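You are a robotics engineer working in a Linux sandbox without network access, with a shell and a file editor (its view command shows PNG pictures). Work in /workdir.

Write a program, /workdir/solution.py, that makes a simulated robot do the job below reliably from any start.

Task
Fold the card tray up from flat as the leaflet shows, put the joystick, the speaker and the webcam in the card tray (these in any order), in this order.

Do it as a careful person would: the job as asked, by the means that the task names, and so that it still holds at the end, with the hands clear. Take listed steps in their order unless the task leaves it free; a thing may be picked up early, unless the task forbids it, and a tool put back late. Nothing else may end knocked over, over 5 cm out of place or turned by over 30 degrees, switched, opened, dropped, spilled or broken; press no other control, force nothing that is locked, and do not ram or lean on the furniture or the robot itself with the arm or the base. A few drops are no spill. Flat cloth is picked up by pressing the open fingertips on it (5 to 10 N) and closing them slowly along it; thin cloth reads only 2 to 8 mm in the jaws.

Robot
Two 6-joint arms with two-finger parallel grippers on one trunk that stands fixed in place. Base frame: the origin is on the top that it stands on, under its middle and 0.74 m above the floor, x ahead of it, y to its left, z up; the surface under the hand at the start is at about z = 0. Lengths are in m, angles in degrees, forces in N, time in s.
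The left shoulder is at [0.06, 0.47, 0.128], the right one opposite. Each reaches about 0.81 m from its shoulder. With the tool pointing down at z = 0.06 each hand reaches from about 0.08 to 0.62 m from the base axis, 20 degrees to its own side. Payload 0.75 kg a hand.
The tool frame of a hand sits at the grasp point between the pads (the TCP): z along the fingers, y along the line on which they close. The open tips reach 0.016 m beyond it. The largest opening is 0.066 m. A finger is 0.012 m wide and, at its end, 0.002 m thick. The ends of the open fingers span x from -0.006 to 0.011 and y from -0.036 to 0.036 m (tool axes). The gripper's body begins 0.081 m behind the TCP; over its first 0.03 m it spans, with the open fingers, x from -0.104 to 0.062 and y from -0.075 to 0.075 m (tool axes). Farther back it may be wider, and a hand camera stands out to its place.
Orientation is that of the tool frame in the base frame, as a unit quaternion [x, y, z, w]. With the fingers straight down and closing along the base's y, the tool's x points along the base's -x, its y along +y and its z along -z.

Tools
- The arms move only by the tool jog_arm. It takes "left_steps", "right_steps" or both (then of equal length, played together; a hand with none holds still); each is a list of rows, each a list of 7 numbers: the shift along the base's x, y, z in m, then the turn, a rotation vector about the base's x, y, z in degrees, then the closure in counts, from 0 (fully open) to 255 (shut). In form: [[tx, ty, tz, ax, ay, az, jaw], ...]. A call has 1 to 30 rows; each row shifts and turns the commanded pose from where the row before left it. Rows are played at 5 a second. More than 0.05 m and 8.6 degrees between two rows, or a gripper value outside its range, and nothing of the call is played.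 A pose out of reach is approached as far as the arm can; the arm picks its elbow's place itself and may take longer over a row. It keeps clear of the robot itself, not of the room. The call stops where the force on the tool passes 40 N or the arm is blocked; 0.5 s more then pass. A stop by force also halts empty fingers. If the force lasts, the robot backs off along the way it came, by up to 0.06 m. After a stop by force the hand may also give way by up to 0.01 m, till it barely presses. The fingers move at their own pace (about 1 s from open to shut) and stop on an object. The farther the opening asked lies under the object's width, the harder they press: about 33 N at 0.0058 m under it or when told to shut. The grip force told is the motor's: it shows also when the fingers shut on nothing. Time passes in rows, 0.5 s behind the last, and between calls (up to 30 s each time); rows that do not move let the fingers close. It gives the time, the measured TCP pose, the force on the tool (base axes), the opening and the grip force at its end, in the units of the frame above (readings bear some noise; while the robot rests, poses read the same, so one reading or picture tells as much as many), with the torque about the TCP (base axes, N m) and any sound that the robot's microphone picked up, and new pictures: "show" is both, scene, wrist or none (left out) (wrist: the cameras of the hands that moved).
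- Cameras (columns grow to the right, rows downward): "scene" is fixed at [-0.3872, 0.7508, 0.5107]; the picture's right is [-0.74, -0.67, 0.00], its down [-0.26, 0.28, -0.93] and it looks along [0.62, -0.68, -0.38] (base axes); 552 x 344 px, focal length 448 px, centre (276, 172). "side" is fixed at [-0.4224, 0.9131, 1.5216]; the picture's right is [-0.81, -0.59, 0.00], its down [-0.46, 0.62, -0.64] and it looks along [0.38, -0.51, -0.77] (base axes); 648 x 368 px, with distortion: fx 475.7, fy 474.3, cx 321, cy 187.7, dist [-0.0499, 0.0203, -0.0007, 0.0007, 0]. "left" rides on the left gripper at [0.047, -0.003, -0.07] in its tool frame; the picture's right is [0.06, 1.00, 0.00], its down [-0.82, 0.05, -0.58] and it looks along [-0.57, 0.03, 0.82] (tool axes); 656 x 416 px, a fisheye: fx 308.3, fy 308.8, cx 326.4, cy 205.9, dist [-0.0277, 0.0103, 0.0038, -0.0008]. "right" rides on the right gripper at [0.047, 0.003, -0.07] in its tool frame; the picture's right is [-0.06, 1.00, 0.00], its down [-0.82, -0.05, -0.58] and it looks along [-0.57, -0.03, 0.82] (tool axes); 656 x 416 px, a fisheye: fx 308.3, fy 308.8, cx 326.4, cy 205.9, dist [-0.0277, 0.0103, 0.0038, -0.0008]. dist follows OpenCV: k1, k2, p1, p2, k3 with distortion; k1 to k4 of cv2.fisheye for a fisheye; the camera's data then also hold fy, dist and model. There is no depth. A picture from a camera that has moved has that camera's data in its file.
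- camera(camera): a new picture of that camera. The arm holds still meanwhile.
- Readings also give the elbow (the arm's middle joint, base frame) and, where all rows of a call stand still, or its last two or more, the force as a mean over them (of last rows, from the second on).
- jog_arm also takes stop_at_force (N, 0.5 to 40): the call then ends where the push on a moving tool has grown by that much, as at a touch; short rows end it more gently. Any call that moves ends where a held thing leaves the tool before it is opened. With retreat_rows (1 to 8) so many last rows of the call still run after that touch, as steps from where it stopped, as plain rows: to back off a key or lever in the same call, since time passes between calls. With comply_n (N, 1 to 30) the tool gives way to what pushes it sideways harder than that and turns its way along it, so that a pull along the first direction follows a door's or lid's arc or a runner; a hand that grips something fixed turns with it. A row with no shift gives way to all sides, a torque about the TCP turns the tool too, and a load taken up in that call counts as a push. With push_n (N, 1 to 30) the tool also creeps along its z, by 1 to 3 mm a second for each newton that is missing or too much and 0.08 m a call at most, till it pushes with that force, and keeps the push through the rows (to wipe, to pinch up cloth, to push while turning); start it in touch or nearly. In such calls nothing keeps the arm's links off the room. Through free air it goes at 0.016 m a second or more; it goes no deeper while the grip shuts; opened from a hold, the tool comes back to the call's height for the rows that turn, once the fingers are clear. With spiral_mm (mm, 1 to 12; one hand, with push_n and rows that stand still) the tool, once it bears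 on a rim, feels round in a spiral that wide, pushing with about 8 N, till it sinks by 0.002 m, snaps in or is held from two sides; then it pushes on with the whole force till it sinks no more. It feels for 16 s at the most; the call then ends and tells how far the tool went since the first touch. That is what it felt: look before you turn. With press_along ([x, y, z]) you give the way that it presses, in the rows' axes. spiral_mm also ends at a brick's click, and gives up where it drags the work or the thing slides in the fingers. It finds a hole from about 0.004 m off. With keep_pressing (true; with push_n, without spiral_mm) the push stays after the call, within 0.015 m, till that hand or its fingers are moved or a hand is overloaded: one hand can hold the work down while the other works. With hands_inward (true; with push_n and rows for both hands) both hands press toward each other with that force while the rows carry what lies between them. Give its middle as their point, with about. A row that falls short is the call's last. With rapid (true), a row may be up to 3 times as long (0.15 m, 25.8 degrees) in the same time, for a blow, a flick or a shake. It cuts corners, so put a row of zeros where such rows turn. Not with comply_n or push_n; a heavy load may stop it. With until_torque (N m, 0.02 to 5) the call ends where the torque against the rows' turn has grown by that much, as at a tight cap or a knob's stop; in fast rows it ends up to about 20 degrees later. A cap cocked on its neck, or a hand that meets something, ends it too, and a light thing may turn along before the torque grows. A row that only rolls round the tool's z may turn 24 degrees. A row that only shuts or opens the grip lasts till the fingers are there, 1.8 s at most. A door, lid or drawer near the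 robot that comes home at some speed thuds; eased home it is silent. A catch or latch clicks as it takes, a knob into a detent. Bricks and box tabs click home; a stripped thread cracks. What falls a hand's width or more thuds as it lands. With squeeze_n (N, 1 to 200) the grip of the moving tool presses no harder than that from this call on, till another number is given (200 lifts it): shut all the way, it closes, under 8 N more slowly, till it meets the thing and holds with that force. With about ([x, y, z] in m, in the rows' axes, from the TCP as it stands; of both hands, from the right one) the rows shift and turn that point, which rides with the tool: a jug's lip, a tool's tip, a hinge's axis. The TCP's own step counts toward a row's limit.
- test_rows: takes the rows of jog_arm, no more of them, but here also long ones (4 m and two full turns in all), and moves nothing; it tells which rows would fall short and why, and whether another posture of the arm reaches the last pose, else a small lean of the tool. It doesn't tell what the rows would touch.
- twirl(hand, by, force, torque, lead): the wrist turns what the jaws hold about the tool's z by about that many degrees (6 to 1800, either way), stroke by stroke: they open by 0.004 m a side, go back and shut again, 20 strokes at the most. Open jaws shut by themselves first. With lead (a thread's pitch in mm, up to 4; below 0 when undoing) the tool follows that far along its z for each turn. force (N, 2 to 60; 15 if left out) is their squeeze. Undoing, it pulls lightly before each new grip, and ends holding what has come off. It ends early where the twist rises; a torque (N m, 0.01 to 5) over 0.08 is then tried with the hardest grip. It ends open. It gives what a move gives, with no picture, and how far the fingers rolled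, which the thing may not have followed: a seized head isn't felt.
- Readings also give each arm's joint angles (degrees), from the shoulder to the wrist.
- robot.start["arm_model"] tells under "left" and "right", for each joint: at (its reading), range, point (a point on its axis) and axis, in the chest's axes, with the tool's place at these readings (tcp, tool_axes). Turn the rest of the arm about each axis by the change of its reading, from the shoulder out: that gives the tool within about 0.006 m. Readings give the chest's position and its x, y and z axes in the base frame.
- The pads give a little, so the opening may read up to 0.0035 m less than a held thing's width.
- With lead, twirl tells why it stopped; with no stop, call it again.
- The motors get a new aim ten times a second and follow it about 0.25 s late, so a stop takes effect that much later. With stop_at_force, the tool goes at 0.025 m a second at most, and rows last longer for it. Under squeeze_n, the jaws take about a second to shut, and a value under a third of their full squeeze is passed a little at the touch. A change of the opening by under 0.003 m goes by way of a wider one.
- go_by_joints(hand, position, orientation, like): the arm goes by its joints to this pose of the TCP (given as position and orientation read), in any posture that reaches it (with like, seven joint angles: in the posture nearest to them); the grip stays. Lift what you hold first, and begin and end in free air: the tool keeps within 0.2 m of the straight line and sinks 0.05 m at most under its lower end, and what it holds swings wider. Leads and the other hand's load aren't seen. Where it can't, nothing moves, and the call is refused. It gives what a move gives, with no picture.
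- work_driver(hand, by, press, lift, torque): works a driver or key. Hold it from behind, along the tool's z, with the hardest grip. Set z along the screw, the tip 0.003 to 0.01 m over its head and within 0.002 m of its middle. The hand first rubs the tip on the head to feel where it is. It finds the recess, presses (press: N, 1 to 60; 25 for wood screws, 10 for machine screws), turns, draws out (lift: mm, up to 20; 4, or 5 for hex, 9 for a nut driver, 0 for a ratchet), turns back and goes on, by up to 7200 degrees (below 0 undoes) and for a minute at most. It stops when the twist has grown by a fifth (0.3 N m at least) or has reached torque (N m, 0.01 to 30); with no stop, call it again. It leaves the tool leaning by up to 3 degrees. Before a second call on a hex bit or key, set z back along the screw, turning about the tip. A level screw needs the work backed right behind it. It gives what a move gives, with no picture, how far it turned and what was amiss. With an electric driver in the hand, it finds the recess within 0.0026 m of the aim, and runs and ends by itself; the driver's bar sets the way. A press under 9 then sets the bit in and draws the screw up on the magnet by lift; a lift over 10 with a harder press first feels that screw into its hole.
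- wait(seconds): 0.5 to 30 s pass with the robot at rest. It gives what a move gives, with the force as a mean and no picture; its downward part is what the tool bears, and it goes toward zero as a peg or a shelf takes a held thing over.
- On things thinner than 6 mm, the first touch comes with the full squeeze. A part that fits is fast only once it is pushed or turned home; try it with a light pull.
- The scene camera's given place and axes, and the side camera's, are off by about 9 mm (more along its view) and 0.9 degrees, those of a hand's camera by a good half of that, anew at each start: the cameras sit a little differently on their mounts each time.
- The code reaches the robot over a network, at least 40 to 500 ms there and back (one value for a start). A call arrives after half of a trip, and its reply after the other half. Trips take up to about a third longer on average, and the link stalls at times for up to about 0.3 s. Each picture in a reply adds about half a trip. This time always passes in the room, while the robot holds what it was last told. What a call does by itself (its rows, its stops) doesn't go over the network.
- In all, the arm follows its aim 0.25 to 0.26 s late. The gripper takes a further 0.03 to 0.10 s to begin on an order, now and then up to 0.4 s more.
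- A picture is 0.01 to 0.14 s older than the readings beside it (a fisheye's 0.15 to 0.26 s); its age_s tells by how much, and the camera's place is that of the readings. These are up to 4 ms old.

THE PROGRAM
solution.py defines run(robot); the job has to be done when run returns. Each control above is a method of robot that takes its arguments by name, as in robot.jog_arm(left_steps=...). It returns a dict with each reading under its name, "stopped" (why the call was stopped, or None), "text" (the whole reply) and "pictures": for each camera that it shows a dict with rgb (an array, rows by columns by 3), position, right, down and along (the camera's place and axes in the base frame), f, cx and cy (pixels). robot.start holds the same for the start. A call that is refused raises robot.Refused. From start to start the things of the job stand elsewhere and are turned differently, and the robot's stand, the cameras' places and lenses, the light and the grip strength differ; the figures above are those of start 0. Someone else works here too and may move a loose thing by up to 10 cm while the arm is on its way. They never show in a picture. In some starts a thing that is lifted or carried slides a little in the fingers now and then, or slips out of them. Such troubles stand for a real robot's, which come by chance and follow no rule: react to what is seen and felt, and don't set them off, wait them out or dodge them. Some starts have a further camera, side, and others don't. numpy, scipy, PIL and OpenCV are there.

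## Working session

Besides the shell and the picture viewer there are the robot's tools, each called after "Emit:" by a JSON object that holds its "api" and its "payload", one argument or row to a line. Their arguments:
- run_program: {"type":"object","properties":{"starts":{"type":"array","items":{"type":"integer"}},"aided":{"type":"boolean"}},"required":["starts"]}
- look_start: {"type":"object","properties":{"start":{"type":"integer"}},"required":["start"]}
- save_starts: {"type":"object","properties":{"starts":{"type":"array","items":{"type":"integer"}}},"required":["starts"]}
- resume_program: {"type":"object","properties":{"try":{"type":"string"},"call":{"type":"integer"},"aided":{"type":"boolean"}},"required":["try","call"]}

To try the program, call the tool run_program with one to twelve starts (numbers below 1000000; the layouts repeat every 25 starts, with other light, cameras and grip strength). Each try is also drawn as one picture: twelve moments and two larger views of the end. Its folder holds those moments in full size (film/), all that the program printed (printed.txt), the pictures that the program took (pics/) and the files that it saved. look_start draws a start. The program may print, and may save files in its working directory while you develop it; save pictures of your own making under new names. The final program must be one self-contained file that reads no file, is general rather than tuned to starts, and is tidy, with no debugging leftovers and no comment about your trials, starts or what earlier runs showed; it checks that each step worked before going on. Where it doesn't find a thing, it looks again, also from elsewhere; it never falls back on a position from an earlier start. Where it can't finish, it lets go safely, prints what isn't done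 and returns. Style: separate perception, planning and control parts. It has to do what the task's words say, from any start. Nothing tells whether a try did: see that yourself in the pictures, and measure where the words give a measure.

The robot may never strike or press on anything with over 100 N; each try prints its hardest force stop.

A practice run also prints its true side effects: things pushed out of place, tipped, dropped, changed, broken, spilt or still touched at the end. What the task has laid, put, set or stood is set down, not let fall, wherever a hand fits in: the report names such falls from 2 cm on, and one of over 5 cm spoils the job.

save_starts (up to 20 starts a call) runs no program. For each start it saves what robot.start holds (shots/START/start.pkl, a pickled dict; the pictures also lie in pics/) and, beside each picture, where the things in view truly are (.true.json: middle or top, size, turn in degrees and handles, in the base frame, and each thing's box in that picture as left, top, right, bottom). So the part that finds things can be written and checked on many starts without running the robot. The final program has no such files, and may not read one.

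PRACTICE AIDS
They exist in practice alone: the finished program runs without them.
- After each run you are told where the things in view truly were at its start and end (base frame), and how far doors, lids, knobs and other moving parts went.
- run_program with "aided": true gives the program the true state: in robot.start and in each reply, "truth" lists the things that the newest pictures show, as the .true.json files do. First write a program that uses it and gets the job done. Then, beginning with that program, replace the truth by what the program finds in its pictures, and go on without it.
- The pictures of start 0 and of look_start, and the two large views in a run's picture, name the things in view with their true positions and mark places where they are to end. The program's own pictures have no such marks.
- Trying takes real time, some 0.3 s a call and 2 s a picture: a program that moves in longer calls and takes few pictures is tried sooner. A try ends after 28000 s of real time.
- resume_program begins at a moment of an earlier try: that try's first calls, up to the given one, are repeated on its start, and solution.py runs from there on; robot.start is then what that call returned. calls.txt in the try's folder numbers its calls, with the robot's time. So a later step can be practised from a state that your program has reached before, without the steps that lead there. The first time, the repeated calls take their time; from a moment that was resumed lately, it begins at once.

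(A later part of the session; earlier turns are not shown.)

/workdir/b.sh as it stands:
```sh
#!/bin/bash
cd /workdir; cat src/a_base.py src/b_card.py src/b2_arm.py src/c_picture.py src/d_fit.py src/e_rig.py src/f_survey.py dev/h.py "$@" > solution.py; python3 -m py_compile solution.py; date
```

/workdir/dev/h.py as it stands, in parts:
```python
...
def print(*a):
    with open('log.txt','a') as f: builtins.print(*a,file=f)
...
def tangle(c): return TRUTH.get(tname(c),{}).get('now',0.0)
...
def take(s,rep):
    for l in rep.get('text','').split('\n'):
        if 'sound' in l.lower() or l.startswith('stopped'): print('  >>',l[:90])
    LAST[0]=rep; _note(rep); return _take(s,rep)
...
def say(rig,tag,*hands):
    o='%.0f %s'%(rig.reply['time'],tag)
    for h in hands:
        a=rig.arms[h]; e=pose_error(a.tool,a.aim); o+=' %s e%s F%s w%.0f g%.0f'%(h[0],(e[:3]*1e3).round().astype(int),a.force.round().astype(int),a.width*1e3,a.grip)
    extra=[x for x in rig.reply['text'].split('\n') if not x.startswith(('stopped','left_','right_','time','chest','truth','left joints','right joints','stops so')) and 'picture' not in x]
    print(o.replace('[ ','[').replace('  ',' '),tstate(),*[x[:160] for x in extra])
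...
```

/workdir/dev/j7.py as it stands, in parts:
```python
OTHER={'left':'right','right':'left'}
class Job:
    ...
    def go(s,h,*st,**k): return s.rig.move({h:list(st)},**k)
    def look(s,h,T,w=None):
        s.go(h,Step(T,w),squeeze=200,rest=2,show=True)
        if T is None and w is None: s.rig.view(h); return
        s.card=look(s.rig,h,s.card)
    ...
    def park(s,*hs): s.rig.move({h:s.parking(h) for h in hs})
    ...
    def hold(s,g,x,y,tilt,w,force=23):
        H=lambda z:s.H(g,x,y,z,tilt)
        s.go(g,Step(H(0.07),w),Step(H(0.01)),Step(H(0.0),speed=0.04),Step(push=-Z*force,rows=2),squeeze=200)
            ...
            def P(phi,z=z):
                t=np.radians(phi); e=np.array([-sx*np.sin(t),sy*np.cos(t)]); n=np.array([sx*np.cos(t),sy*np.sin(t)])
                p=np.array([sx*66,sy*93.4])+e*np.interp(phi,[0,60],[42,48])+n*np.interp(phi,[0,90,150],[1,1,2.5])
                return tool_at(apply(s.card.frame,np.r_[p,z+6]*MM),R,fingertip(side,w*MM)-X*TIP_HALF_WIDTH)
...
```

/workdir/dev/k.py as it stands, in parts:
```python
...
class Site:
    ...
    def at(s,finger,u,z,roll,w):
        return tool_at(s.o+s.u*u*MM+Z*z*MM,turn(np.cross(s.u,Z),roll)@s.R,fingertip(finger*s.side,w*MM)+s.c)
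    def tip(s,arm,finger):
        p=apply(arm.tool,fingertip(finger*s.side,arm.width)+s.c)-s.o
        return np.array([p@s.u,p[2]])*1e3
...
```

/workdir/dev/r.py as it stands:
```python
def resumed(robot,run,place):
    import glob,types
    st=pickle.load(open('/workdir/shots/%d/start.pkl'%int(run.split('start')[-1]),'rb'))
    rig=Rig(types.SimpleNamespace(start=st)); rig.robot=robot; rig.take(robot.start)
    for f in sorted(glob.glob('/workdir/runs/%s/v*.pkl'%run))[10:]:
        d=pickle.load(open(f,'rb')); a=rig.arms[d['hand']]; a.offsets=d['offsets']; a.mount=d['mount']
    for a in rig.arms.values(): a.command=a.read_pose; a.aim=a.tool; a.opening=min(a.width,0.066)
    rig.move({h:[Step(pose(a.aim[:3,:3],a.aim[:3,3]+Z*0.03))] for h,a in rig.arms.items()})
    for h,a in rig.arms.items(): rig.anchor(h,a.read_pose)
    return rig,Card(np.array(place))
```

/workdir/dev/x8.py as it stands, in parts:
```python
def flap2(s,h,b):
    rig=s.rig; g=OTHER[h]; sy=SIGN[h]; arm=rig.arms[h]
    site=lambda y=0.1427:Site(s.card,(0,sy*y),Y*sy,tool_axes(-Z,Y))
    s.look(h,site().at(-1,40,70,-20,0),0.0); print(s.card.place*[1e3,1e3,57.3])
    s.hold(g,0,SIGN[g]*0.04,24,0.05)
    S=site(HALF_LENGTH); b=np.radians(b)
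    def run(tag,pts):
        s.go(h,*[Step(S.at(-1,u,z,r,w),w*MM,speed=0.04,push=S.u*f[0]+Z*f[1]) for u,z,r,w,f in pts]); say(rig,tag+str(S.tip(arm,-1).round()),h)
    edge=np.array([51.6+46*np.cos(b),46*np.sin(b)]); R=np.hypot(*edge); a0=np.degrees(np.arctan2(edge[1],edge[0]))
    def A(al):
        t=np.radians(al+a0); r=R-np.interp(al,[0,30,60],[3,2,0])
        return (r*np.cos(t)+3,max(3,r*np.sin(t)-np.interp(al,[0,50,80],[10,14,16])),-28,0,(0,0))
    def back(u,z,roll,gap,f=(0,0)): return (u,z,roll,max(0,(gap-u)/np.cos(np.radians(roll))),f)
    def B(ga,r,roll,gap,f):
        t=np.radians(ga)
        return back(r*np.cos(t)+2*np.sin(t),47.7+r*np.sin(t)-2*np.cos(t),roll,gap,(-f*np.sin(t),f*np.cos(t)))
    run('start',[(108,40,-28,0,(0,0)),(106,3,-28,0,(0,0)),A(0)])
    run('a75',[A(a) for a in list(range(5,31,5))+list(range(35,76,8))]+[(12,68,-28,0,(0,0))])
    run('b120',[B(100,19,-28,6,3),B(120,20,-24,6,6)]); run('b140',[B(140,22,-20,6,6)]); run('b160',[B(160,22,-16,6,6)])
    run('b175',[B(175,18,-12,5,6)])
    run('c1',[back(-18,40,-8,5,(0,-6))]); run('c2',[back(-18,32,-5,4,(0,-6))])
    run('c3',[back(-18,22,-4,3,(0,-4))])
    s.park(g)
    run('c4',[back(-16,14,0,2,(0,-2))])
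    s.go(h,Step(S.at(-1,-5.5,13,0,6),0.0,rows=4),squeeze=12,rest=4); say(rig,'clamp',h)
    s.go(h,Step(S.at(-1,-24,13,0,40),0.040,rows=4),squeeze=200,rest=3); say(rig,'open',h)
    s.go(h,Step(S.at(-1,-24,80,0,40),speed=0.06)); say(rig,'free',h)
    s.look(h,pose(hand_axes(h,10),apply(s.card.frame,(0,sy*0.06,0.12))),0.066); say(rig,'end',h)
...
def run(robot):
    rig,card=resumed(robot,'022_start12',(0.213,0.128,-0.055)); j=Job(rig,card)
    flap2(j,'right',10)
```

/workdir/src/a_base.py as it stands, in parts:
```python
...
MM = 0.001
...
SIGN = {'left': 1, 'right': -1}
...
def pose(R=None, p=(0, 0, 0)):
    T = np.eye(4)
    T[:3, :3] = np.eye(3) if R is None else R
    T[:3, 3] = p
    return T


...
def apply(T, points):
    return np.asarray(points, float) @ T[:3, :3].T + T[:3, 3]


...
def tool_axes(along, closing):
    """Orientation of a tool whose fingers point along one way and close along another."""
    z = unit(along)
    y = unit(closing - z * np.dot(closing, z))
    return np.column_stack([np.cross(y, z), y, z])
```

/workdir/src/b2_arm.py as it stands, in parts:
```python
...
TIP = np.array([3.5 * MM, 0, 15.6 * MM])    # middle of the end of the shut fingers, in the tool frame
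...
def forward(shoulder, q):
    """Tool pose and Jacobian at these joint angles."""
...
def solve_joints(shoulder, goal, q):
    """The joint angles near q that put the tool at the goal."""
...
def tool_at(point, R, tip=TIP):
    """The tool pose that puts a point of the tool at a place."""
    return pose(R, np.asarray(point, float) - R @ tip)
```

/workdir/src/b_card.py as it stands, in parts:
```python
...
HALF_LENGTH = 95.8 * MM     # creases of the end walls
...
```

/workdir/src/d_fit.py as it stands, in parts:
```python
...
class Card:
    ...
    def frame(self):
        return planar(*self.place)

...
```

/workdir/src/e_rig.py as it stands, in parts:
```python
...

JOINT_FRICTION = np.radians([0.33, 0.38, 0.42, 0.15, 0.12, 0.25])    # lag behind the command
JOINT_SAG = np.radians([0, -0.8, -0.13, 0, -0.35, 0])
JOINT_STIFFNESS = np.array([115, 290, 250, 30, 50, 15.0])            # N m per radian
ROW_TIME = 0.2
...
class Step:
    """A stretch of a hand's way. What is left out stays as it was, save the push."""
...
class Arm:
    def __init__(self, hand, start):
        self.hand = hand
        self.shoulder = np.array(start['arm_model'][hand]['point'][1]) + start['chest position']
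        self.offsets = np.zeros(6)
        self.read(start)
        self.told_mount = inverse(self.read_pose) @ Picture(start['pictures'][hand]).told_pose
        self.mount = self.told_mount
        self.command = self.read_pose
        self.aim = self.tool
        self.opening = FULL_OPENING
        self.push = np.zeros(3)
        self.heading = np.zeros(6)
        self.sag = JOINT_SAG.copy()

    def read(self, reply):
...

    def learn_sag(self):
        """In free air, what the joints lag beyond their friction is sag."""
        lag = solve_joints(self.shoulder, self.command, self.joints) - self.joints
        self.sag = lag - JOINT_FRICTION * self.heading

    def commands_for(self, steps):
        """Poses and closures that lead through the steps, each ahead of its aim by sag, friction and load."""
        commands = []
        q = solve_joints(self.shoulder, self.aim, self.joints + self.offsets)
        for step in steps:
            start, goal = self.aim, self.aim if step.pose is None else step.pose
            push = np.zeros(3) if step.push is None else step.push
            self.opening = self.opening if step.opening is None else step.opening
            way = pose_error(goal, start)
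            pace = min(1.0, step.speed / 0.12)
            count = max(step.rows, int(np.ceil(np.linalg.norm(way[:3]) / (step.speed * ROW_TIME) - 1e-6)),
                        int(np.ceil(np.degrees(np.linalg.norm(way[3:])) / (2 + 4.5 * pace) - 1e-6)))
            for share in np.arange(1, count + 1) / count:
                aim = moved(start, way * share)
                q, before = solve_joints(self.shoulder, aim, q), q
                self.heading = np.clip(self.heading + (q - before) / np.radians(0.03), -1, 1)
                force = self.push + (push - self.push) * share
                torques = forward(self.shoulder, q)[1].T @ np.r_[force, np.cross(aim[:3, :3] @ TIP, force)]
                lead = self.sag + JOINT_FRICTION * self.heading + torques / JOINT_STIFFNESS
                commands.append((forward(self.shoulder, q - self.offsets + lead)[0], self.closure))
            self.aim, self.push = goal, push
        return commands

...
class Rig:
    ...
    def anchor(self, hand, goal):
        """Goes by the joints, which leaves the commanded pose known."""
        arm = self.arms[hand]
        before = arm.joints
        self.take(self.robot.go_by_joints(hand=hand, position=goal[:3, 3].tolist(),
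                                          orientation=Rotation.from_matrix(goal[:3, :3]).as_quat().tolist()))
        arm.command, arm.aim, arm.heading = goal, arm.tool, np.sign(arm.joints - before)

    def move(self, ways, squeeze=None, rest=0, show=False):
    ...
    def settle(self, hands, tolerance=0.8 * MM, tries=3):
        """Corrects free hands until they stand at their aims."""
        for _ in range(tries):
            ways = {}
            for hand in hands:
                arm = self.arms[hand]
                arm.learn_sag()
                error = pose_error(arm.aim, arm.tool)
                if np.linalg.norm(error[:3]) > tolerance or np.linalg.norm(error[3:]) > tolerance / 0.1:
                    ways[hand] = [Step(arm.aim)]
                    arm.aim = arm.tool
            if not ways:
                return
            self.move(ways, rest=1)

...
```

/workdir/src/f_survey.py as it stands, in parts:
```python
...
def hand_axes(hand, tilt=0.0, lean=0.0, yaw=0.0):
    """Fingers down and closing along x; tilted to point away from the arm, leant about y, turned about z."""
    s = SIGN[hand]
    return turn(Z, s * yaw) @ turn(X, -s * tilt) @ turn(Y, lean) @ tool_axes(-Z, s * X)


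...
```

```bash
cd /workdir && python3 - <<'E'
s=open('src/e_rig.py').read()
a=s.index("JOINT_FRICTION ="); b=s.index("JOINT_STIFFNESS =")
s=s[:a]+'''# How far each joint lags behind its command (radians): a fixed part, and a part per metre of the hand's lever.
JOINT_FRICTION = np.radians([[0.32, 0.03, 0.44, 0.15, 0.09, 0.35], [0, 1.43, 0, 0, 0, 0]])
JOINT_SAG = np.radians([[0, 0.3, 0, 0, 0, 0], [0, 2.9, 2.0, 0, 5.5, 0]])
'''+s[b:]
s=s.replace("        self.sag = JOINT_SAG.copy()\n","        self.trim = np.zeros(6)\n")
a=s.index("    def learn_sag"); b=s.index("    def commands_for")
s=s[:a]+'''    def lag(self, q, force=np.zeros(3)):
        """How far the joints will stay behind their command, by sag, friction and a force on the fingertips."""
        T, J = forward(self.shoulder, q)
        levers = J[2] + np.cross(J[3:].T, -0.12 * T[:3, 2])[:, 2]
        sag = JOINT_SAG[0] + JOINT_SAG[1] * levers
        friction = JOINT_FRICTION[0] + JOINT_FRICTION[1] * np.abs(levers)
        return sag + friction * self.heading + J.T @ np.r_[force, np.cross(T[:3, :3] @ TIP, force)] / JOINT_STIFFNESS

    def learn_trim(self):
        """In free air, notes what the joints lag beyond what was foreseen."""
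        self.trim = solve_joints(self.shoulder, self.command, self.joints) - self.joints - self.lag(self.joints)

'''+s[b:]
s=s.replace('''                force = self.push + (push - self.push) * share
                torques = forward(self.shoulder, q)[1].T @ np.r_[force, np.cross(aim[:3, :3] @ TIP, force)]
                lead = self.sag + JOINT_FRICTION * self.heading + torques / JOINT_STIFFNESS
''','''                lead = self.lag(q, self.push + (push - self.push) * share) + self.trim
''')
s=s.replace("arm.learn_sag()","arm.learn_trim()")
s=s.replace("arm.command, arm.aim, arm.heading = goal, arm.tool, np.sign(arm.joints - before)","arm.command, arm.aim, arm.heading = goal, arm.tool, np.sign(arm.joints - before)\n        arm.push, arm.trim = np.zeros(3), np.zeros(6)")
open('src/e_rig.py','w').write(s)
s=open('dev/x8.py').read()
s=s.replace("r=R-np.interp(al,[0,30,60],[3,2,0])","r=R-np.interp(al,[0,10,30,60],[7,8,4,1])").replace("max(3,r*np.sin(t)-np.interp(al,[0,50,80],[10,14,16]))","max(2,r*np.sin(t)-np.interp(al,[0,10,50,80],[10,8,14,16]))").replace("(106,3,-28,0,(0,0))","(106,2,-28,0,(0,0))")
s=s.replace("run('a75',[A(a) for a in list(range(5,31,5))+","run('a15',[A(a) for a in (5,10,15)])\n    run('a75',[A(a) for a in list(range(20,31,5))+")
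open('dev/x8.py','w').write(s)
E
./b.sh dev/k.py dev/j7.py dev/r.py dev/x8.py
```

```text
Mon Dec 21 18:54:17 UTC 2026
```

Emit:
{"api": "resume_program", "payload": {
  "try": "022_start12",
  "call": 108,
  "aided": true
}}

```text
start 12: the program ran to its end; ended at 324 s after 21 calls; force stops 0; side effects: none; picture: runs/028_start12/film.png
truly, at the start (base frame, m): card tray middle [0.182, 0.06, 0.001], turned -87.0 degrees; joystick middle [0.115, -0.256, 0.02], turned -65.0 degrees; card tray inside top [0.186, 0.06, 0.002], turned -87.0 degrees; speaker middle [0.173, -0.229, 0.014], turned -65.0 degrees; webcam middle [0.234, -0.2, 0.018], turned -65.0 degrees; purple plug middle [0.536, 0.501, 0.007], turned 90.0 degrees; purple plug middle [0.536, 0.559, 0.007], turned 90.0 degrees; purple lead middle [0.648, 0.53, 0.003]; kit parts tray middle [0.169, -0.231, 0.006], turned -65.0 degrees; white plug middle [0.536, 0.733, 0.007], turned 90.0 degrees; folding leaflet middle [0.422, 0.121, 0.133], turned -92.0 degrees; yellow lead middle [0.648, 0.646, 0.003]; wiring chart middle [0.286, 0.82, 0.133], turned 90.0 degrees; card tray left back ear middle [0.263, 0.187, 0.001], turned to 0.0 degrees (shut 90.0, open 0.0); card tray left inner wall middle [0.172, 0.23, 0.001], turned to 0.0 degrees (shut 90.0, open 0.0); white plug middle [0.536, 0.791, 0.007], turned 90.0 degrees
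truly, at the end (base frame, m): card tray middle [0.203, 0.2, 0.001], turned -95.0 degrees; joystick middle [0.115, -0.256, 0.02], turned -65.0 degrees; card tray inside top [0.207, 0.2, 0.002], turned -95.0 degrees; speaker middle [0.173, -0.229, 0.014], turned -65.0 degrees; webcam middle [0.234, -0.2, 0.018], turned -65.0 degrees; card tray right inner wall middle [0.194, 0.085, 0.073], turned to 12.6 degrees (shut 90.0, open 0.0); card tray right wall top middle [0.194, 0.088, 0.048], turned to 1.3 degrees (shut 90.0, open 0.0); card tray right outer wall middle [0.195, 0.097, 0.023], turned to 70.0 degrees (shut 90.0, open 0.0); card tray right back ear middle [0.242, 0.105, 0.032], turned to 92.3 degrees (shut 90.0, open 0.0); card tray left back ear middle [0.26, 0.299, 0.031], turned to 69.9 degrees (shut 90.0, open 0.0); card tray left outer wall middle [0.213, 0.319, 0.001], turned to 0.2 degrees (shut 90.0, open 0.0); card tray left wall top middle [0.215, 0.345, 0.001], turned to -0.1 degrees (shut 90.0, open 0.0); card tray back wall middle [0.277, 0.194, 0.023], turned to 69.6 degrees (shut 90.0, open 0.0); card tray right front ear middle [0.105, 0.086, 0.001], turned to 0.1 degrees (shut 90.0, open 0.0); card tray left inner wall middle [0.217, 0.37, 0.001], turned to -0.0 degrees (shut 90.0, open 0.0); card tray left front ear middle [0.125, 0.33, 0.001], turned to 0.3 degrees (shut 90.0, open 0.0)
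truly, parts that move: card tray left back ear turns from 90 (shut) to 0 (open) degrees: 0 at the start, 0 to 69.9 on the way, 69.9 at the end; card tray left inner wall turns from 90 (shut) to 0 (open) degrees: 0 at the start, 0 to 0 on the way, -0 at the end; card tray right inner wall turns from 90 (shut) to 0 (open) degrees: 7.6 at the start, 7.6 to 22.9 on the way, 12.6 at the end; card tray right wall top turns from 90 (shut) to 0 (open) degrees: 1.3 at the start, -0.2 to 8.6 on the way, 1.3 at the end; card tray right outer wall turns from 90 (shut) to 0 (open) degrees: -0 at the start, -0 to 129.5 on the way, 70 at the end; card tray right back ear turns from 90 (shut) to 0 (open) degrees: 88 at the start, 87.9 to 160.6 on the way, 92.3 at the end; card tray left wall top turns from 90 (shut) to 0 (open) degrees: -0.1 at the start, -0.1 to -0.1 on the way, -0.1 at the end; card tray left outer wall turns from 90 (shut) to 0 (open) degrees: 0.4 at the start, 0.2 to 0.4 on the way, 0.2 at the end
```

```bash
cd /workdir && d=$(ls -d runs/* | tail -1); echo $d; cat $d/log.txt | cut -c1-260
```

```text
runs/028_start12
[213.2 127.4  -2.4]
294 start[96. 1.] r e[2 -4 -1] F[-3 -14  4] w0 g20 (206 130 1 y-4 t0) b=76 lb=70 rb=88 ri=8
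295 a15[90. 19.] r e[2 -2 -2] F[0 -4 -5] w0 g20 (206 130 1 y-4 t0) b=76 lb=70 rb=88 rt=9 ri=23
299 a75[13. 67.] r e[2 -1 -1] F[-3 -10  1] w0 g21 (206 131 1 y-4 t0) b=76 lb=70 rb=88 ro=73 rt=6 ri=18
301 b120[-13. 67.] r e[2 4 1] F[-2 -10  1] w16 g0 (206 131 1 y-4 t0) b=76 lb=70 rb=114 ro=96 rt=6 ri=18
302 b140[-17. 61.] r e[0 1 -2] F[-2 -10  1] w23 g0 (206 131 1 y-4 t0) b=75 lb=70 rb=132 ro=102 rt=6 ri=19
303 b160[-18. 52.] r e[0 -1 -5] F[-2 -10  2] w27 g0 (206 131 1 y-4 t0) b=72 lb=70 rb=143 ro=110 rt=4 ri=15
305 b175[-17. 49.] r e[0 -1 -2] F[-2 -10  3] w23 g0 (206 131 1 y-4 t0) b=71 lb=70 rb=140 ro=111 rt=2 ri=13
306 c1[-23. 46.] r e[0 4 6] F[-2 -5 8] w24 g2 (206 131 1 y-4 t0) b=70 lb=70 rb=152 ro=118 rt=2 ri=13
308 c2[-14. 28.] r e[-1 -3 -4] F[-2 -6 3] w21 g0 (206 131 1 y-4 t0) b=65 lb=70 rb=158 ro=122 ri=13
309 c3[-14. 21.] r e[0 -3 -1] F[-4 -16  4] w21 g0 (206 131 1 y-4 t0) b=60 lb=70 rb=161 ro=130 ri=12
313 c4[-15. 11.] r e[0 -2 -3] F[-3 -13  0] w19 g0 (207 179 1 y-2 t0) b=70 lb=70 rb=92 ro=81 ri=12
315 clamp r e[1 0 -1] F[4 14 -2] w0 g10 (207 179 1 y-2 t0) b=70 lb=70 rb=92 ro=72 ri=12
317 open r e[0 0 0] F[-3 -10  1] w40 g0 (207 197 1 y-3 t0) b=70 lb=70 rb=92 ro=75 ri=12
319 free r e[1 0 -3] F[1 0 -5] w40 g0 (208 197 1 y-2 t0) b=70 lb=70 rb=92 ro=70 ri=12
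324 end r e[-1 2 -1] F[-5 -14 -2] w66 g0 (203 200 1 y-5 t0) b=70 lb=70 rb=92 ro=70 ri=13
```

```bash
cd /workdir && cat > dev/x8.py <<'E'
def flap2(s,h,b):
    rig=s.rig; g=OTHER[h]; sy=SIGN[h]; arm=rig.arms[h]
    site=lambda y=0.1427:Site(s.card,(0,sy*y),Y*sy,tool_axes(-Z,Y))
    s.look(h,site().at(-1,40,70,-20,0),0.0); print(s.card.place*[1e3,1e3,57.3])
    s.hold(g,0,SIGN[g]*0.04,24,0.05)
    S=site(HALF_LENGTH); b=np.radians(b)
    def run(tag,pts):
        s.go(h,*[Step(S.at(-1,u,z,r,w),w*MM,speed=0.04,push=S.u*f[0]+Z*f[1]) for u,z,r,w,f in pts]); say(rig,tag+str(S.tip(arm,-1).round()),h)
    edge=np.array([51.6+46*np.cos(b),46*np.sin(b)]); R=np.hypot(*edge); a0=np.degrees(np.arctan2(edge[1],edge[0]))
    def A(al):
        t=np.radians(al+a0); r=R-np.interp(al,[0,10,30,60],[7,8,4,1])
        return (r*np.cos(t)+3,max(2,r*np.sin(t)-np.interp(al,[0,10,50,80],[10,8,14,16])),-28,0,(0,0))
    def back(u,z,roll,gap,f=(0,0)): return (u,z,roll,max(0,(gap-u)/np.cos(np.radians(roll))),f)
    e=lambda a:np.array([np.cos(np.radians(a)),np.sin(np.radians(a))])
    run('start',[(108,40,-28,0,(0,0)),(106,2,-28,0,(0,0)),A(0)])
    run('a90',[A(a) for a in list(range(5,31,5))+list(range(35,76,8))]+[(8,80,-28,0,(0,0)),(-10,80,-28,0,(0,0))])
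    rig.take(rig.robot.wait(seconds=2))
    s.go(h,Step(S.at(-1,40,85,-28,0),speed=0.08),Step(S.at(-1,70,105,-28,0),speed=0.08)); s.park(g)
    s.look(h,S.at(0,60,110,-28,0),0.04); S=site(HALF_LENGTH); say(rig,'free',h)
    al=tangle(h+' outer'); ga=al+tangle(h+' top')+tangle(h+' inner'); P=lambda a:45*e(a)+[0,.75]
    G=lambda p,ga,**k:Step(S.at(0,*p,ga-90,0),**k)
    s.go(h,G(P(al)+62*e(ga),ga),G(P(al)+15*e(ga),ga,speed=0.06),G(P(al),ga,speed=0.04),rest=1); rig.settle([h],1*MM,2); say(rig,'at',h)
    s.go(h,Step(opening=0.0),squeeze=25,rest=6); say(rig,'grip',h)
    for a,c in ((al-5,90),(35,115)):
        s.go(h,G(P(a),c,speed=0.03),rest=1); say(rig,'roll'+str(S.tip(arm,0).round()),h)
    rig.take(rig.robot.wait(seconds=3))
    s.go(h,G(P(42),100,speed=0.05),Step(opening=0.04,rows=4),G(P(42)+62*e(95),95,speed=0.08),squeeze=200); say(rig,'free',h)
    s.look(h,S.at(-1,65,100,-20,0),0.0); S=site(HALF_LENGTH)
    s.hold(g,0,SIGN[g]*0.04,24,0.05)
    al=tangle(h+' outer'); fold=tangle(h+' top')+tangle(h+' inner')
    C=lambda a,f,r:47.7*e(a)+r*e(a+f)+2*e(a+f-90)
    run('p0',[(*(C(al,fold,34)+[10,0]),-20,0,(0,0))])
    run('p75',[(*C(a,fold+10,34),-20,0,(0,0)) for a in np.linspace(al,75,4)])
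    run('p88',[back(*C(a,f,r),roll,6) for a,f,r,roll in((82,fold+15,34,-18),(88,80,33,-14))])
    run('c0',[back(-30,46,-10,5,(0,-3))])
    run('c1',[back(-28,36,-8,4,(0,-4))]); run('c2',[back(-25,26,-5,3,(0,-4))])
    s.park(g)
    run('c4',[back(-18,15,0,2,(0,-2))])
    s.go(h,Step(S.at(-1,-5.5,13,0,6),0.0,rows=4),squeeze=12,rest=4); say(rig,'clamp',h)
    s.go(h,Step(S.at(-1,-24,13,0,40),0.040,rows=4),squeeze=200,rest=3); say(rig,'open',h)
    s.go(h,Step(S.at(-1,-24,80,0,40),speed=0.06)); say(rig,'free',h)
    s.look(h,pose(hand_axes(h,10),apply(s.card.frame,(0,sy*0.06,0.12))),0.066); say(rig,'end',h)
@guarded
def run(robot):
    rig,card=resumed(robot,'022_start12',(0.213,0.128,-0.055)); j=Job(rig,card)
    flap2(j,'right',10)
E
./b.sh dev/k.py dev/j7.py dev/r.py dev/x8.py
```

```text
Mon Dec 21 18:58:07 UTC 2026
```

Emit:
{"api": "resume_program", "payload": {
  "try": "022_start12",
  "call": 108,
  "aided": true
}}

```text
start 12: the program ran to its end; ended at 358 s after 32 calls; force stops 0; side effects: none; picture: runs/029_start12/film.png
truly, at the start (base frame, m): card tray middle [0.182, 0.06, 0.001], turned -87.0 degrees; joystick middle [0.115, -0.256, 0.02], turned -65.0 degrees; card tray inside top [0.186, 0.06, 0.002], turned -87.0 degrees; speaker middle [0.173, -0.229, 0.014], turned -65.0 degrees; webcam middle [0.234, -0.2, 0.018], turned -65.0 degrees; purple plug middle [0.536, 0.501, 0.007], turned 90.0 degrees; purple plug middle [0.536, 0.559, 0.007], turned 90.0 degrees; purple lead middle [0.648, 0.53, 0.003]; kit parts tray middle [0.169, -0.231, 0.006], turned -65.0 degrees; white plug middle [0.536, 0.733, 0.007], turned 90.0 degrees; folding leaflet middle [0.422, 0.121, 0.133], turned -92.0 degrees; yellow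 lead middle [0.648, 0.646, 0.003]; wiring chart middle [0.286, 0.82, 0.133], turned 90.0 degrees; card tray left back ear middle [0.263, 0.187, 0.001], turned to 0.0 degrees (shut 90.0, open 0.0); card tray left inner wall middle [0.172, 0.23, 0.001], turned to 0.0 degrees (shut 90.0, open 0.0); white plug middle [0.536, 0.791, 0.007], turned 90.0 degrees
truly, at the end (base frame, m): card tray middle [0.204, 0.136, 0.001], turned -92.0 degrees; joystick middle [0.115, -0.256, 0.02], turned -65.0 degrees; card tray inside top [0.208, 0.136, 0.002], turned -92.0 degrees; speaker middle [0.173, -0.229, 0.014], turned -65.0 degrees; webcam middle [0.234, -0.2, 0.018], turned -65.0 degrees; card tray right inner wall middle [0.2, 0.031, 0.055], turned to 37.4 degrees (shut 90.0, open 0.0); card tray right wall top middle [0.2, 0.011, 0.04], turned to 57.3 degrees (shut 90.0, open 0.0); card tray right back ear middle [0.239, 0.04, 0.025], turned to 87.9 degrees (shut 90.0, open 0.0); card tray right outer wall middle [0.2, 0.025, 0.019], turned to 50.7 degrees (shut 90.0, open 0.0); card tray left back ear middle [0.248, 0.237, 0.025], turned to 70.4 degrees (shut 90.0, open 0.0); card tray left inner wall middle [0.21, 0.306, 0.003], turned to 1.3 degrees (shut 90.0, open 0.0); card tray left wall top middle [0.209, 0.281, 0.002], turned to 1.2 degrees (shut 90.0, open 0.0); card tray left outer wall middle [0.208, 0.255, 0.001], turned to 0.9 degrees (shut 90.0, open 0.0); card tray back wall middle [0.271, 0.133, 0.025], turned to 86.4 degrees (shut 90.0, open 0.0); card tray front wall middle [0.114, 0.139, 0.001], turned to 0.3 degrees (shut 90.0, open 0.0); card tray right front ear middle [0.112, 0.016, 0.001], turned to 0.1 degrees (shut 90.0, open 0.0)
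truly, parts that move: card tray left back ear turns from 90 (shut) to 0 (open) degrees: 0 at the start, 0 to 70.4 on the way, 70.4 at the end; card tray left inner wall turns from 90 (shut) to 0 (open) degrees: 0 at the start, 0 to 1.3 on the way, 1.3 at the end; card tray right inner wall turns from 90 (shut) to 0 (open) degrees: 7.6 at the start, 3.4 to 75.1 on the way, 37.4 at the end; card tray right wall top turns from 90 (shut) to 0 (open) degrees: 1.3 at the start, -0 to 101.8 on the way, 57.3 at the end; card tray right outer wall turns from 90 (shut) to 0 (open) degrees: -0 at the start, -0 to 89.1 on the way, 50.7 at the end; card tray right back ear turns from 90 (shut) to 0 (open) degrees: 88 at the start, 87.6 to 93.3 on the way, 87.9 at the end; card tray left wall top turns from 90 (shut) to 0 (open) degrees: -0.1 at the start, -0.1 to 1.2 on the way, 1.2 at the end; card tray left outer wall turns from 90 (shut) to 0 (open) degrees: 0.4 at the start, 0.2 to 0.9 on the way, 0.9 at the end
```

```bash
cd /workdir && d=$(ls -d runs/* | tail -1); echo $d; cat $d/log.txt | cut -c1-260
```

```text
runs/029_start12
[213.3 127.2  -2.6]
294 start[96. 1.] r e[1 -3 -1] F[-3 -13  3] w0 g20 (206 130 1 y-4 t0) b=76 lb=70 rb=88 ri=8
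299 a90[-9. 79.] r e[1 -2 -1] F[-3 -11 -1] w0 g20 (206 131 1 y-4 t0) b=76 lb=70 rb=89 ro=87 rt=7 ri=20
308 free r e[0 0 0] F[-2 -8 -2] w40 g0 (205 132 1 y-3 t0) b=76 lb=70 rb=88 ro=46 rt=2 ri=13
312 at r e[0 1 0] F[-2 -6 1] w40 g0 (205 132 1 y-3 t0) b=76 lb=70 rb=88 ro=46 rt=2 ri=13
314 grip r e[0 3 2] F[-1 -2 4] w2 g27 (206 134 1 y-4 t0) b=76 lb=70 rb=88 ro=48 rt=10 ri=8
317 roll[32. 34.] r e[0 1 3] F[-1 -10  3] w2 g27 (206 132 1 y-4 t0) b=76 lb=70 rb=88 ro=46 rt=44 ri=6
320 roll[36. 28.] r e[0 1 1] F[-4 -18  2] w2 g27 (205 134 1 y-3 t0) b=76 lb=70 rb=88 ro=34 rt=82 ri=4
327 free r e[-3 3 -1] F[0 2 -5] w40 g0 (203 137 1 y-3 t0) b=76 lb=70 rb=88 ro=36 rt=46 ri=9
334 p0[50. 62.] r e[-1 0 0] F[-2 -9 0] w0 g19 (203 137 1 y-3 t0) b=76 lb=70 rb=88 ro=36 rt=46 ri=9
337 p75[-11. 68.] r e[-1 -1 -2] F[-3 -11 -1] w0 g19 (203 137 1 y-3 t0) b=76 lb=70 rb=88 ro=77 rt=51 ri=13
338 p88[-32. 60.] r e[-1 1 3] F[-2 -10  2] w37 g1 (203 137 1 y-3 t0) b=77 lb=70 rb=93 ro=82 rt=61 ri=24
340 c0[-29. 42.] r e[-1 -1 -4] F[-2 -10  1] w35 g0 (203 137 1 y-3 t0) b=86 lb=70 rb=92 ro=84 rt=84 ri=28
342 c1[-28. 32.] r e[-1 -1 -4] F[-2 -9 2] w33 g0 (203 137 1 y-3 t0) b=87 lb=70 rb=89 ro=87 rt=87 ri=42
343 c2[-24. 22.] r e[-2 -1 -4] F[-3 -11  1] w29 g0 (203 137 1 y-3 t0) b=87 lb=70 rb=90 ro=89 rt=100 ri=44
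346 c4[-19. 14.] r e[-1 0 -1] F[-3 -14  3] w21 g1 (203 136 1 y-3 t0) b=87 lb=70 rb=90 ro=89 rt=102 ri=57
349 clamp r e[-2 1 0] F[3 12 -2] w15 g10 (202 134 1 y-3 t0) b=87 lb=70 rb=90 ro=89 rt=91 ri=75
351 open r e[-2 0 0] F[-4 -13  0] w40 g1 (201 123 1 y-3 t0) b=87 lb=70 rb=89 ro=86 rt=80 ri=52
353 free r e[-2 0 -2] F[2 0 -5] w40 g2 (201 122 63 y-3 t2) b=87 lb=70 rb=89 ro=86 rt=79 ri=52
357 end r e[-3 2 0] F[-3 -5 0] w65 g0 (204 136 1 y-2 t0) b=86 lb=70 rb=88 ro=51 rt=57 ri=37
```

```bash
cd /workdir && python3 - <<'E'
s=open('dev/x8.py').read()
s=s.replace("squeeze=12,rest=4); say(rig,'clamp',h)","squeeze=20,rest=4); say(rig,'clamp',h)\n    s.go(h,Step(opening=0.0),squeeze=200,rest=4); say(rig,'clamp2',h)")
s=s.replace("""    run('c4',[back(-18,15,0,2,(0,-2))])""","""    run('c4',[back(-18,13,0,2,(0,-2))])""").replace("S.at(-1,-5.5,13,0,6)","S.at(-1,-5.5,10,0,6)").replace("S.at(-1,-24,13,0,40)","S.at(-1,-24,10,0,40)")
open('dev/x8.py','w').write(s)
E
./b.sh dev/k.py dev/j7.py dev/r.py dev/x8.py
```

```text
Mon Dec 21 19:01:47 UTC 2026
```

Emit:
{"api": "resume_program", "payload": {
  "try": "022_start12",
  "call": 108,
  "aided": true
}}

```text
start 12: the program ran to its end; ended at 361 s after 34 calls; force stops 0; side effects: none; picture: runs/030_start12/film.png
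truly, at the start (base frame, m): card tray middle [0.182, 0.06, 0.001], turned -87.0 degrees; joystick middle [0.115, -0.256, 0.02], turned -65.0 degrees; card tray inside top [0.186, 0.06, 0.002], turned -87.0 degrees; speaker middle [0.173, -0.229, 0.014], turned -65.0 degrees; webcam middle [0.234, -0.2, 0.018], turned -65.0 degrees; purple plug middle [0.536, 0.501, 0.007], turned 90.0 degrees; purple plug middle [0.536, 0.559, 0.007], turned 90.0 degrees; purple lead middle [0.648, 0.53, 0.003]; kit parts tray middle [0.169, -0.231, 0.006], turned -65.0 degrees; white plug middle [0.536, 0.733, 0.007], turned 90.0 degrees; folding leaflet middle [0.422, 0.121, 0.133], turned -92.0 degrees; yellow lead middle [0.648, 0.646, 0.003]; wiring chart middle [0.286, 0.82, 0.133], turned 90.0 degrees; card tray left back ear middle [0.263, 0.187, 0.001], turned to 0.0 degrees (shut 90.0, open 0.0); card tray left inner wall middle [0.172, 0.23, 0.001], turned to 0.0 degrees (shut 90.0, open 0.0); white plug middle [0.536, 0.791, 0.007], turned 90.0 degrees
truly, at the end (base frame, m): card tray middle [0.2, 0.151, 0.001], turned -92.0 degrees; joystick middle [0.115, -0.256, 0.02], turned -65.0 degrees; card tray inside top [0.204, 0.151, 0.002], turned -92.0 degrees; speaker middle [0.173, -0.229, 0.014], turned -65.0 degrees; webcam middle [0.234, -0.2, 0.018], turned -65.0 degrees; card tray right inner wall middle [0.195, 0.042, 0.061], turned to 12.9 degrees (shut 90.0, open 0.0); card tray right wall top middle [0.195, 0.028, 0.04], turned to 60.8 degrees (shut 90.0, open 0.0); card tray right back ear middle [0.234, 0.055, 0.025], turned to 87.8 degrees (shut 90.0, open 0.0); card tray right outer wall middle [0.195, 0.041, 0.02], turned to 51.9 degrees (shut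 90.0, open 0.0); card tray left back ear middle [0.244, 0.253, 0.025], turned to 70.3 degrees (shut 90.0, open 0.0); card tray left wall top middle [0.206, 0.296, 0.001], turned to -0.0 degrees (shut 90.0, open 0.0); card tray left outer wall middle [0.205, 0.271, 0.001], turned to 0.4 degrees (shut 90.0, open 0.0); card tray left inner wall middle [0.207, 0.322, 0.002], turned to -0.1 degrees (shut 90.0, open 0.0); card tray back wall middle [0.267, 0.148, 0.025], turned to 86.5 degrees (shut 90.0, open 0.0); card tray right front ear middle [0.107, 0.033, 0.006], turned to 10.6 degrees (shut 90.0, open 0.0); card tray left front ear middle [0.117, 0.277, 0.001], turned to -0.0 degrees (shut 90.0, open 0.0)
truly, parts that move: card tray left back ear turns from 90 (shut) to 0 (open) degrees: 0 at the start, 0 to 70.3 on the way, 70.3 at the end; card tray left inner wall turns from 90 (shut) to 0 (open) degrees: 0 at the start, -3.2 to 0 on the way, -0.1 at the end; card tray right inner wall turns from 90 (shut) to 0 (open) degrees: 7.6 at the start, 2.9 to 19.3 on the way, 12.9 at the end; card tray right wall top turns from 90 (shut) to 0 (open) degrees: 1.3 at the start, 0 to 103.8 on the way, 60.8 at the end; card tray right outer wall turns from 90 (shut) to 0 (open) degrees: -0 at the start, -0 to 91 on the way, 51.9 at the end; card tray right back ear turns from 90 (shut) to 0 (open) degrees: 88 at the start, 87.6 to 104.9 on the way, 87.8 at the end; card tray left wall top turns from 90 (shut) to 0 (open) degrees: -0.1 at the start, -4 to -0 on the way, -0 at the end; card tray left outer wall turns from 90 (shut) to 0 (open) degrees: 0.4 at the start, -11.6 to 0.4 on the way, 0.4 at the end
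```

```bash
cd /workdir && d=$(ls -d runs/* | tail -1); echo $d; tail -n +7 $d/log.txt | cut -c1-260
```

```text
runs/030_start12
319 roll[31. 37.] r e[0 2 7] F[-2 -12  6] w2 g27 (205 130 1 y-3 t0) b=76 lb=70 rb=88 ro=51 rt=37 ri=7
322 roll[35. 26.] r e[0 2 0] F[-3 -17  2] w2 g26 (203 137 1 y-3 t0) b=76 lb=70 rb=88 ro=32 rt=84 ri=4
329 free r e[-3 2 -2] F[-1 1 -5] w40 g0 (200 140 1 y-3 t0) b=76 lb=70 rb=88 ro=36 rt=47 ri=9
336 p0[48. 61.] r e[-2 1 -1] F[-2 -7 0] w0 g19 (200 140 1 y-3 t0) b=76 lb=70 rb=88 ro=36 rt=47 ri=9
338 p75[-13. 68.] r e[-2 0 -1] F[-3 -11 -2] w0 g20 (200 140 1 y-3 t0) b=76 lb=70 rb=88 ro=76 rt=54 ri=13
340 p88[-33. 61.] r e[-2 3 4] F[-2 -10  4] w37 g0 (200 140 1 y-3 t0) b=77 lb=70 rb=94 ro=81 rt=66 ri=17
342 c0[-35. 58.] r e[-2 5 11] F[-2 -8 11] w36 g0 (200 140 1 y-3 t0) b=79 lb=70 rb=100 ro=84 rt=75 ri=9
344 c1[-36. 55.] r e[-2 8 18] F[-1 -8 15] w31 g0 (200 140 1 y-3 t0) b=89 lb=70 rb=105 ro=89 rt=99 ri=5
345 c2[-32. 53.] r e[-2 7 26] F[-5 -23 21] w27 g0 (200 140 1 y-3 t0) b=89 lb=70 rb=90 ro=88 rt=100 ri=9
348 c4[-30. 50.] r e[-2 11 36] F[-4 -16 25] w20 g2 (201 142 1 y-3 t0) b=89 lb=70 rb=100 ro=91 rt=102 ri=9
351 clamp r e[-1 13 38] F[1 6 22] w0 g18 (202 149 1 y-3 t0) b=89 lb=70 rb=98 ro=91 rt=102 ri=9
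352 clamp2 r e[-1 12 38] F[1 6 21] w0 g19 (202 149 1 y-3 t0) b=89 lb=70 rb=97 ro=91 rt=102 ri=9
355 open r e[-1 10 36] F[-4 -16 24] w40 g3 (201 138 46 y-3 t28) b=89 lb=70 rf=28 rb=90 lo=-12 lt=-4 li=-3 ro=90 rt=104 ri=15
357 free r e[-3 1 -2] F[-1 -2 -5] w40 g0 (200 151 1 y-2 t0) b=86 lb=70 rf=11 rb=88 ro=52 rt=61 ri=13
361 end r e[-5 2 -1] F[-5 -14 -3] w66 g0 (200 151 1 y-2 t0) b=86 lb=70 rf=11 rb=88 ro=52 rt=61 ri=13
```

```bash
cd /workdir && python3 - <<'E'
s=open('dev/x8.py').read()
s=s.replace("back(*C(a,f,r),roll,6) for a,f,r,roll in((82,fold+15,34,-18),(88,80,33,-14))","back(*C(a,f,r),roll,gap) for a,f,r,roll,gap in((82,fold+15,34,-18,24),(88,80,33,-14,22))").replace("back(-30,46,-10,5,","back(-30,46,-10,20,").replace("back(-28,36,-8,4,","back(-28,36,-8,10,")
open('dev/x8.py','w').write(s)
E
./b.sh dev/k.py dev/j7.py dev/r.py dev/x8.py
```

```text
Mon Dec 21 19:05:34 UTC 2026
```

Emit:
{"api": "resume_program", "payload": {
  "try": "022_start12",
  "call": 108,
  "aided": true
}}

```text
start 12: the program ran to its end; ended at 362 s after 34 calls; force stops 0; side effects: none; picture: runs/031_start12/film.png
truly, at the start (base frame, m): card tray middle [0.182, 0.06, 0.001], turned -87.0 degrees; joystick middle [0.115, -0.256, 0.02], turned -65.0 degrees; card tray inside top [0.186, 0.06, 0.002], turned -87.0 degrees; speaker middle [0.173, -0.229, 0.014], turned -65.0 degrees; webcam middle [0.234, -0.2, 0.018], turned -65.0 degrees; purple plug middle [0.536, 0.501, 0.007], turned 90.0 degrees; purple plug middle [0.536, 0.559, 0.007], turned 90.0 degrees; purple lead middle [0.648, 0.53, 0.003]; kit parts tray middle [0.169, -0.231, 0.006], turned -65.0 degrees; white plug middle [0.536, 0.733, 0.007], turned 90.0 degrees; folding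 leaflet middle [0.422, 0.121, 0.133], turned -92.0 degrees; yellow lead middle [0.648, 0.646, 0.003]; wiring chart middle [0.286, 0.82, 0.133], turned 90.0 degrees; card tray left back ear middle [0.263, 0.187, 0.001], turned to 0.0 degrees (shut 90.0, open 0.0); card tray left inner wall middle [0.172, 0.23, 0.001], turned to 0.0 degrees (shut 90.0, open 0.0); white plug middle [0.536, 0.791, 0.007], turned 90.0 degrees
truly, at the end (base frame, m): card tray middle [0.201, 0.137, 0.001], turned -93.0 degrees; joystick middle [0.115, -0.256, 0.02], turned -65.0 degrees; card tray inside top [0.205, 0.137, 0.002], turned -93.0 degrees; speaker middle [0.173, -0.229, 0.014], turned -65.0 degrees; webcam middle [0.234, -0.2, 0.018], turned -65.0 degrees; card tray right wall top middle [0.197, 0.043, 0.049], turned to 73.7 degrees (shut 90.0, open 0.0); card tray right inner wall middle [0.197, 0.046, 0.026], turned to 104.3 degrees (shut 90.0, open 0.0); card tray right outer wall middle [0.197, 0.041, 0.025], turned to 89.5 degrees (shut 90.0, open 0.0); card tray right back ear middle [0.235, 0.042, 0.024], turned to 89.6 degrees (shut 90.0, open 0.0); card tray left back ear middle [0.245, 0.238, 0.024], turned to 70.3 degrees (shut 90.0, open 0.0); card tray left wall top middle [0.208, 0.282, 0.001], turned to -0.1 degrees (shut 90.0, open 0.0); card tray left inner wall middle [0.209, 0.307, 0.001], turned to -0.0 degrees (shut 90.0, open 0.0); card tray back wall middle [0.268, 0.134, 0.025], turned to 87.8 degrees (shut 90.0, open 0.0); card tray left outer wall middle [0.206, 0.256, 0.001], turned to 0.1 degrees (shut 90.0, open 0.0); card tray front wall middle [0.112, 0.141, 0.001], turned to 0.3 degrees (shut 90.0, open 0.0); card tray right front ear middle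 [0.108, 0.018, 0.001], turned to 0.2 degrees (shut 90.0, open 0.0)
truly, parts that move: card tray left back ear turns from 90 (shut) to 0 (open) degrees: 0 at the start, 0 to 70.3 on the way, 70.3 at the end; card tray left inner wall turns from 90 (shut) to 0 (open) degrees: 0 at the start, 0 to 0 on the way, -0 at the end; card tray right inner wall turns from 90 (shut) to 0 (open) degrees: 7.6 at the start, 4.6 to 106.6 on the way, 104.3 at the end; card tray right wall top turns from 90 (shut) to 0 (open) degrees: 1.3 at the start, 0.1 to 91.7 on the way, 73.7 at the end; card tray right outer wall turns from 90 (shut) to 0 (open) degrees: -0 at the start, -0 to 89.8 on the way, 89.5 at the end; card tray right back ear turns from 90 (shut) to 0 (open) degrees: 88 at the start, 87.6 to 97.8 on the way, 89.6 at the end; card tray left wall top turns from 90 (shut) to 0 (open) degrees: -0.1 at the start, -0.1 to -0.1 on the way, -0.1 at the end; card tray left outer wall turns from 90 (shut) to 0 (open) degrees: 0.4 at the start, 0.1 to 0.4 on the way, 0.1 at the end
```

```bash
cd /workdir && d=$(ls -d runs/* | tail -1); echo $d; tail -n +7 $d/log.txt | cut -c1-260
```

```text
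runs/031_start12
319 roll[32. 35.] r e[1 1 5] F[-2 -11  3] w2 g27 (207 131 1 y-4 t0) b=76 lb=70 rb=88 ro=47 rt=41 ri=6
322 roll[36. 28.] r e[2 1 1] F[-5 -16  2] w2 g27 (206 134 1 y-3 t0) b=76 lb=70 rb=88 ro=34 rt=80 ri=5
329 free r e[-2 1 0] F[-1 0 -5] w40 g0 (203 137 1 y-3 t0) b=76 lb=70 rb=88 ro=36 rt=45 ri=9
336 p0[50. 61.] r e[-1 1 -1] F[-2 -9 0] w0 g19 (203 137 1 y-3 t0) b=76 lb=70 rb=88 ro=36 rt=45 ri=9
339 p75[-12. 70.] r e[-1 0 0] F[-3 -11 -1] w0 g20 (203 137 1 y-3 t0) b=76 lb=70 rb=88 ro=76 rt=50 ri=13
340 p88[-34. 59.] r e[0 3 3] F[-2 -9 2] w54 g0 (203 137 1 y-3 t0) b=77 lb=70 rb=96 ro=79 rt=65 ri=24
342 c0[-31. 46.] r e[-1 1 0] F[-2 -9 2] w51 g1 (203 137 1 y-3 t0) b=86 lb=70 rb=91 ro=75 rt=81 ri=30
343 c1[-30. 38.] r e[-1 2 2] F[-2 -8 5] w38 g1 (203 137 1 y-3 t0) b=89 lb=70 rb=98 ro=81 rt=63 ri=57
345 c2[-23. 22.] r e[-1 0 -3] F[-3 -12  1] w26 g1 (203 137 1 y-3 t0) b=89 lb=70 rb=90 ro=88 rt=80 ri=66
349 c4[-17. 12.] r e[-2 0 -1] F[-3 -14  0] w18 g1 (203 137 1 y-3 t0) b=89 lb=70 rb=90 ro=89 rt=92 ri=71
351 clamp r e[-3 2 2] F[4 14 0] w6 g17 (202 139 1 y-3 t0) b=88 lb=70 rb=90 ro=90 rt=74 ri=107
353 clamp2 r e[-3 0 2] F[-1 1 -2] w5 g27 (201 137 1 y-3 t0) b=88 lb=70 rb=90 ro=90 rt=74 ri=107
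355 open r e[-3 1 -1] F[-3 -11  0] w40 g0 (201 137 1 y-3 t0) b=88 lb=70 rb=90 ro=90 rt=74 ri=104
357 free r e[-3 0 -2] F[0 0 -5] w40 g0 (201 137 1 y-3 t0) b=88 lb=70 rb=90 ro=90 rt=74 ri=104
361 end r e[-3 2 -1] F[-2 -6 -1] w66 g0 (201 137 1 y-3 t0) b=88 lb=70 rb=90 ro=90 rt=74 ri=104
```

```bash
cd /workdir && python3 - <<'E'
s=open('dev/x8.py').read()
s=s.replace("""say(rig,'end',h)
""","""say(rig,'end',h)
    H=lambda z:tool_at(apply(s.card.frame,(0,sy*0.0925,z)),s.card.frame[:3,:3]@hand_axes(h,0))
    s.go(h,Step(H(0.07),0.04),Step(H(0.049),speed=0.04)); say(rig,'touch',h)
    for f in (10,18,26): s.go(h,Step(push=-Z*f,rows=2),rest=3); say(rig,'press%d'%f,h)
    print(list(rig.reply.keys())); rig.take(rig.robot.wait(seconds=4))
    s.go(h,Step(rows=2),Step(H(0.09))); say(rig,'free',h)
    s.look(h,pose(hand_axes(h,30),apply(s.card.frame,(0,sy*0.12,0.12))),0.066); say(rig,'end',h)
""")
open('dev/x8.py','w').write(s)
s=open('dev/h.py').read()
s=s.replace("if 'sound' in l.lower() or","if any(w in l.lower() for w in('sound','click','thud','heard')) or")
open('dev/h.py','w').write(s)
E
./b.sh dev/k.py dev/j7.py dev/r.py dev/x8.py
```

```text
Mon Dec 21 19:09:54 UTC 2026
```

Emit:
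{"api": "resume_program", "payload": {
  "try": "022_start12",
  "call": 108,
  "aided": true
}}

```text
start 12: the program ran to its end; ended at 377 s after 41 calls; force stops 0; side effects: none; picture: runs/032_start12/film.png
truly, at the start (base frame, m): card tray middle [0.182, 0.06, 0.001], turned -87.0 degrees; joystick middle [0.115, -0.256, 0.02], turned -65.0 degrees; card tray inside top [0.186, 0.06, 0.002], turned -87.0 degrees; speaker middle [0.173, -0.229, 0.014], turned -65.0 degrees; webcam middle [0.234, -0.2, 0.018], turned -65.0 degrees; purple plug middle [0.536, 0.501, 0.007], turned 90.0 degrees; purple plug middle [0.536, 0.559, 0.007], turned 90.0 degrees; purple lead middle [0.648, 0.53, 0.003]; kit parts tray middle [0.169, -0.231, 0.006], turned -65.0 degrees; white plug middle [0.536, 0.733, 0.007], turned 90.0 degrees; folding leaflet middle [0.422, 0.121, 0.133], turned -92.0 degrees; yellow lead middle [0.648, 0.646, 0.003]; wiring chart middle [0.286, 0.82, 0.133], turned 90.0 degrees; card tray left back ear middle [0.263, 0.187, 0.001], turned to 0.0 degrees (shut 90.0, open 0.0); card tray left inner wall middle [0.172, 0.23, 0.001], turned to 0.0 degrees (shut 90.0, open 0.0); white plug middle [0.536, 0.791, 0.007], turned 90.0 degrees
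truly, at the end (base frame, m): card tray middle [0.202, 0.138, 0.001], turned -93.0 degrees; joystick middle [0.115, -0.256, 0.02], turned -65.0 degrees; card tray inside top [0.206, 0.138, 0.002], turned -93.0 degrees; speaker middle [0.173, -0.229, 0.014], turned -65.0 degrees; webcam middle [0.234, -0.2, 0.018], turned -65.0 degrees; card tray right wall top middle [0.198, 0.044, 0.049], turned to 74.0 degrees (shut 90.0, open 0.0); card tray right inner wall middle [0.198, 0.048, 0.026], turned to 103.8 degrees (shut 90.0, open 0.0); card tray right outer wall middle [0.198, 0.042, 0.025], turned to 89.4 degrees (shut 90.0, open 0.0); card tray right back ear middle [0.236, 0.043, 0.024], turned to 89.5 degrees (shut 90.0, open 0.0); card tray left back ear middle [0.247, 0.239, 0.024], turned to 70.2 degrees (shut 90.0, open 0.0); card tray left wall top middle [0.21, 0.283, 0.001], turned to -0.1 degrees (shut 90.0, open 0.0); card tray left inner wall middle [0.211, 0.309, 0.001], turned to -0.0 degrees (shut 90.0, open 0.0); card tray left outer wall middle [0.208, 0.257, 0.001], turned to 0.1 degrees (shut 90.0, open 0.0); card tray right front ear middle [0.108, 0.02, 0.002], turned to 1.0 degrees (shut 90.0, open 0.0); card tray left front ear middle [0.121, 0.265, 0.001], turned to 0.2 degrees (shut 90.0, open 0.0); card tray back wall middle [0.269, 0.135, 0.025], turned to 87.3 degrees (shut 90.0, open 0.0)
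truly, parts that move: card tray left back ear turns from 90 (shut) to 0 (open) degrees: 0 at the start, 0 to 70.2 on the way, 70.2 at the end; card tray left inner wall turns from 90 (shut) to 0 (open) degrees: 0 at the start, 0 to 0 on the way, -0 at the end; card tray right inner wall turns from 90 (shut) to 0 (open) degrees: 7.6 at the start, 2.8 to 106.3 on the way, 103.8 at the end; card tray right wall top turns from 90 (shut) to 0 (open) degrees: 1.3 at the start, 0.1 to 94.9 on the way, 74 at the end; card tray right outer wall turns from 90 (shut) to 0 (open) degrees: -0 at the start, -0 to 89.7 on the way, 89.4 at the end; card tray right back ear turns from 90 (shut) to 0 (open) degrees: 88 at the start, 87.7 to 95.2 on the way, 89.5 at the end; card tray left wall top turns from 90 (shut) to 0 (open) degrees: -0.1 at the start, -0.1 to -0.1 on the way, -0.1 at the end; card tray left outer wall turns from 90 (shut) to 0 (open) degrees: 0.4 at the start, 0.1 to 0.4 on the way, 0.1 at the end
```

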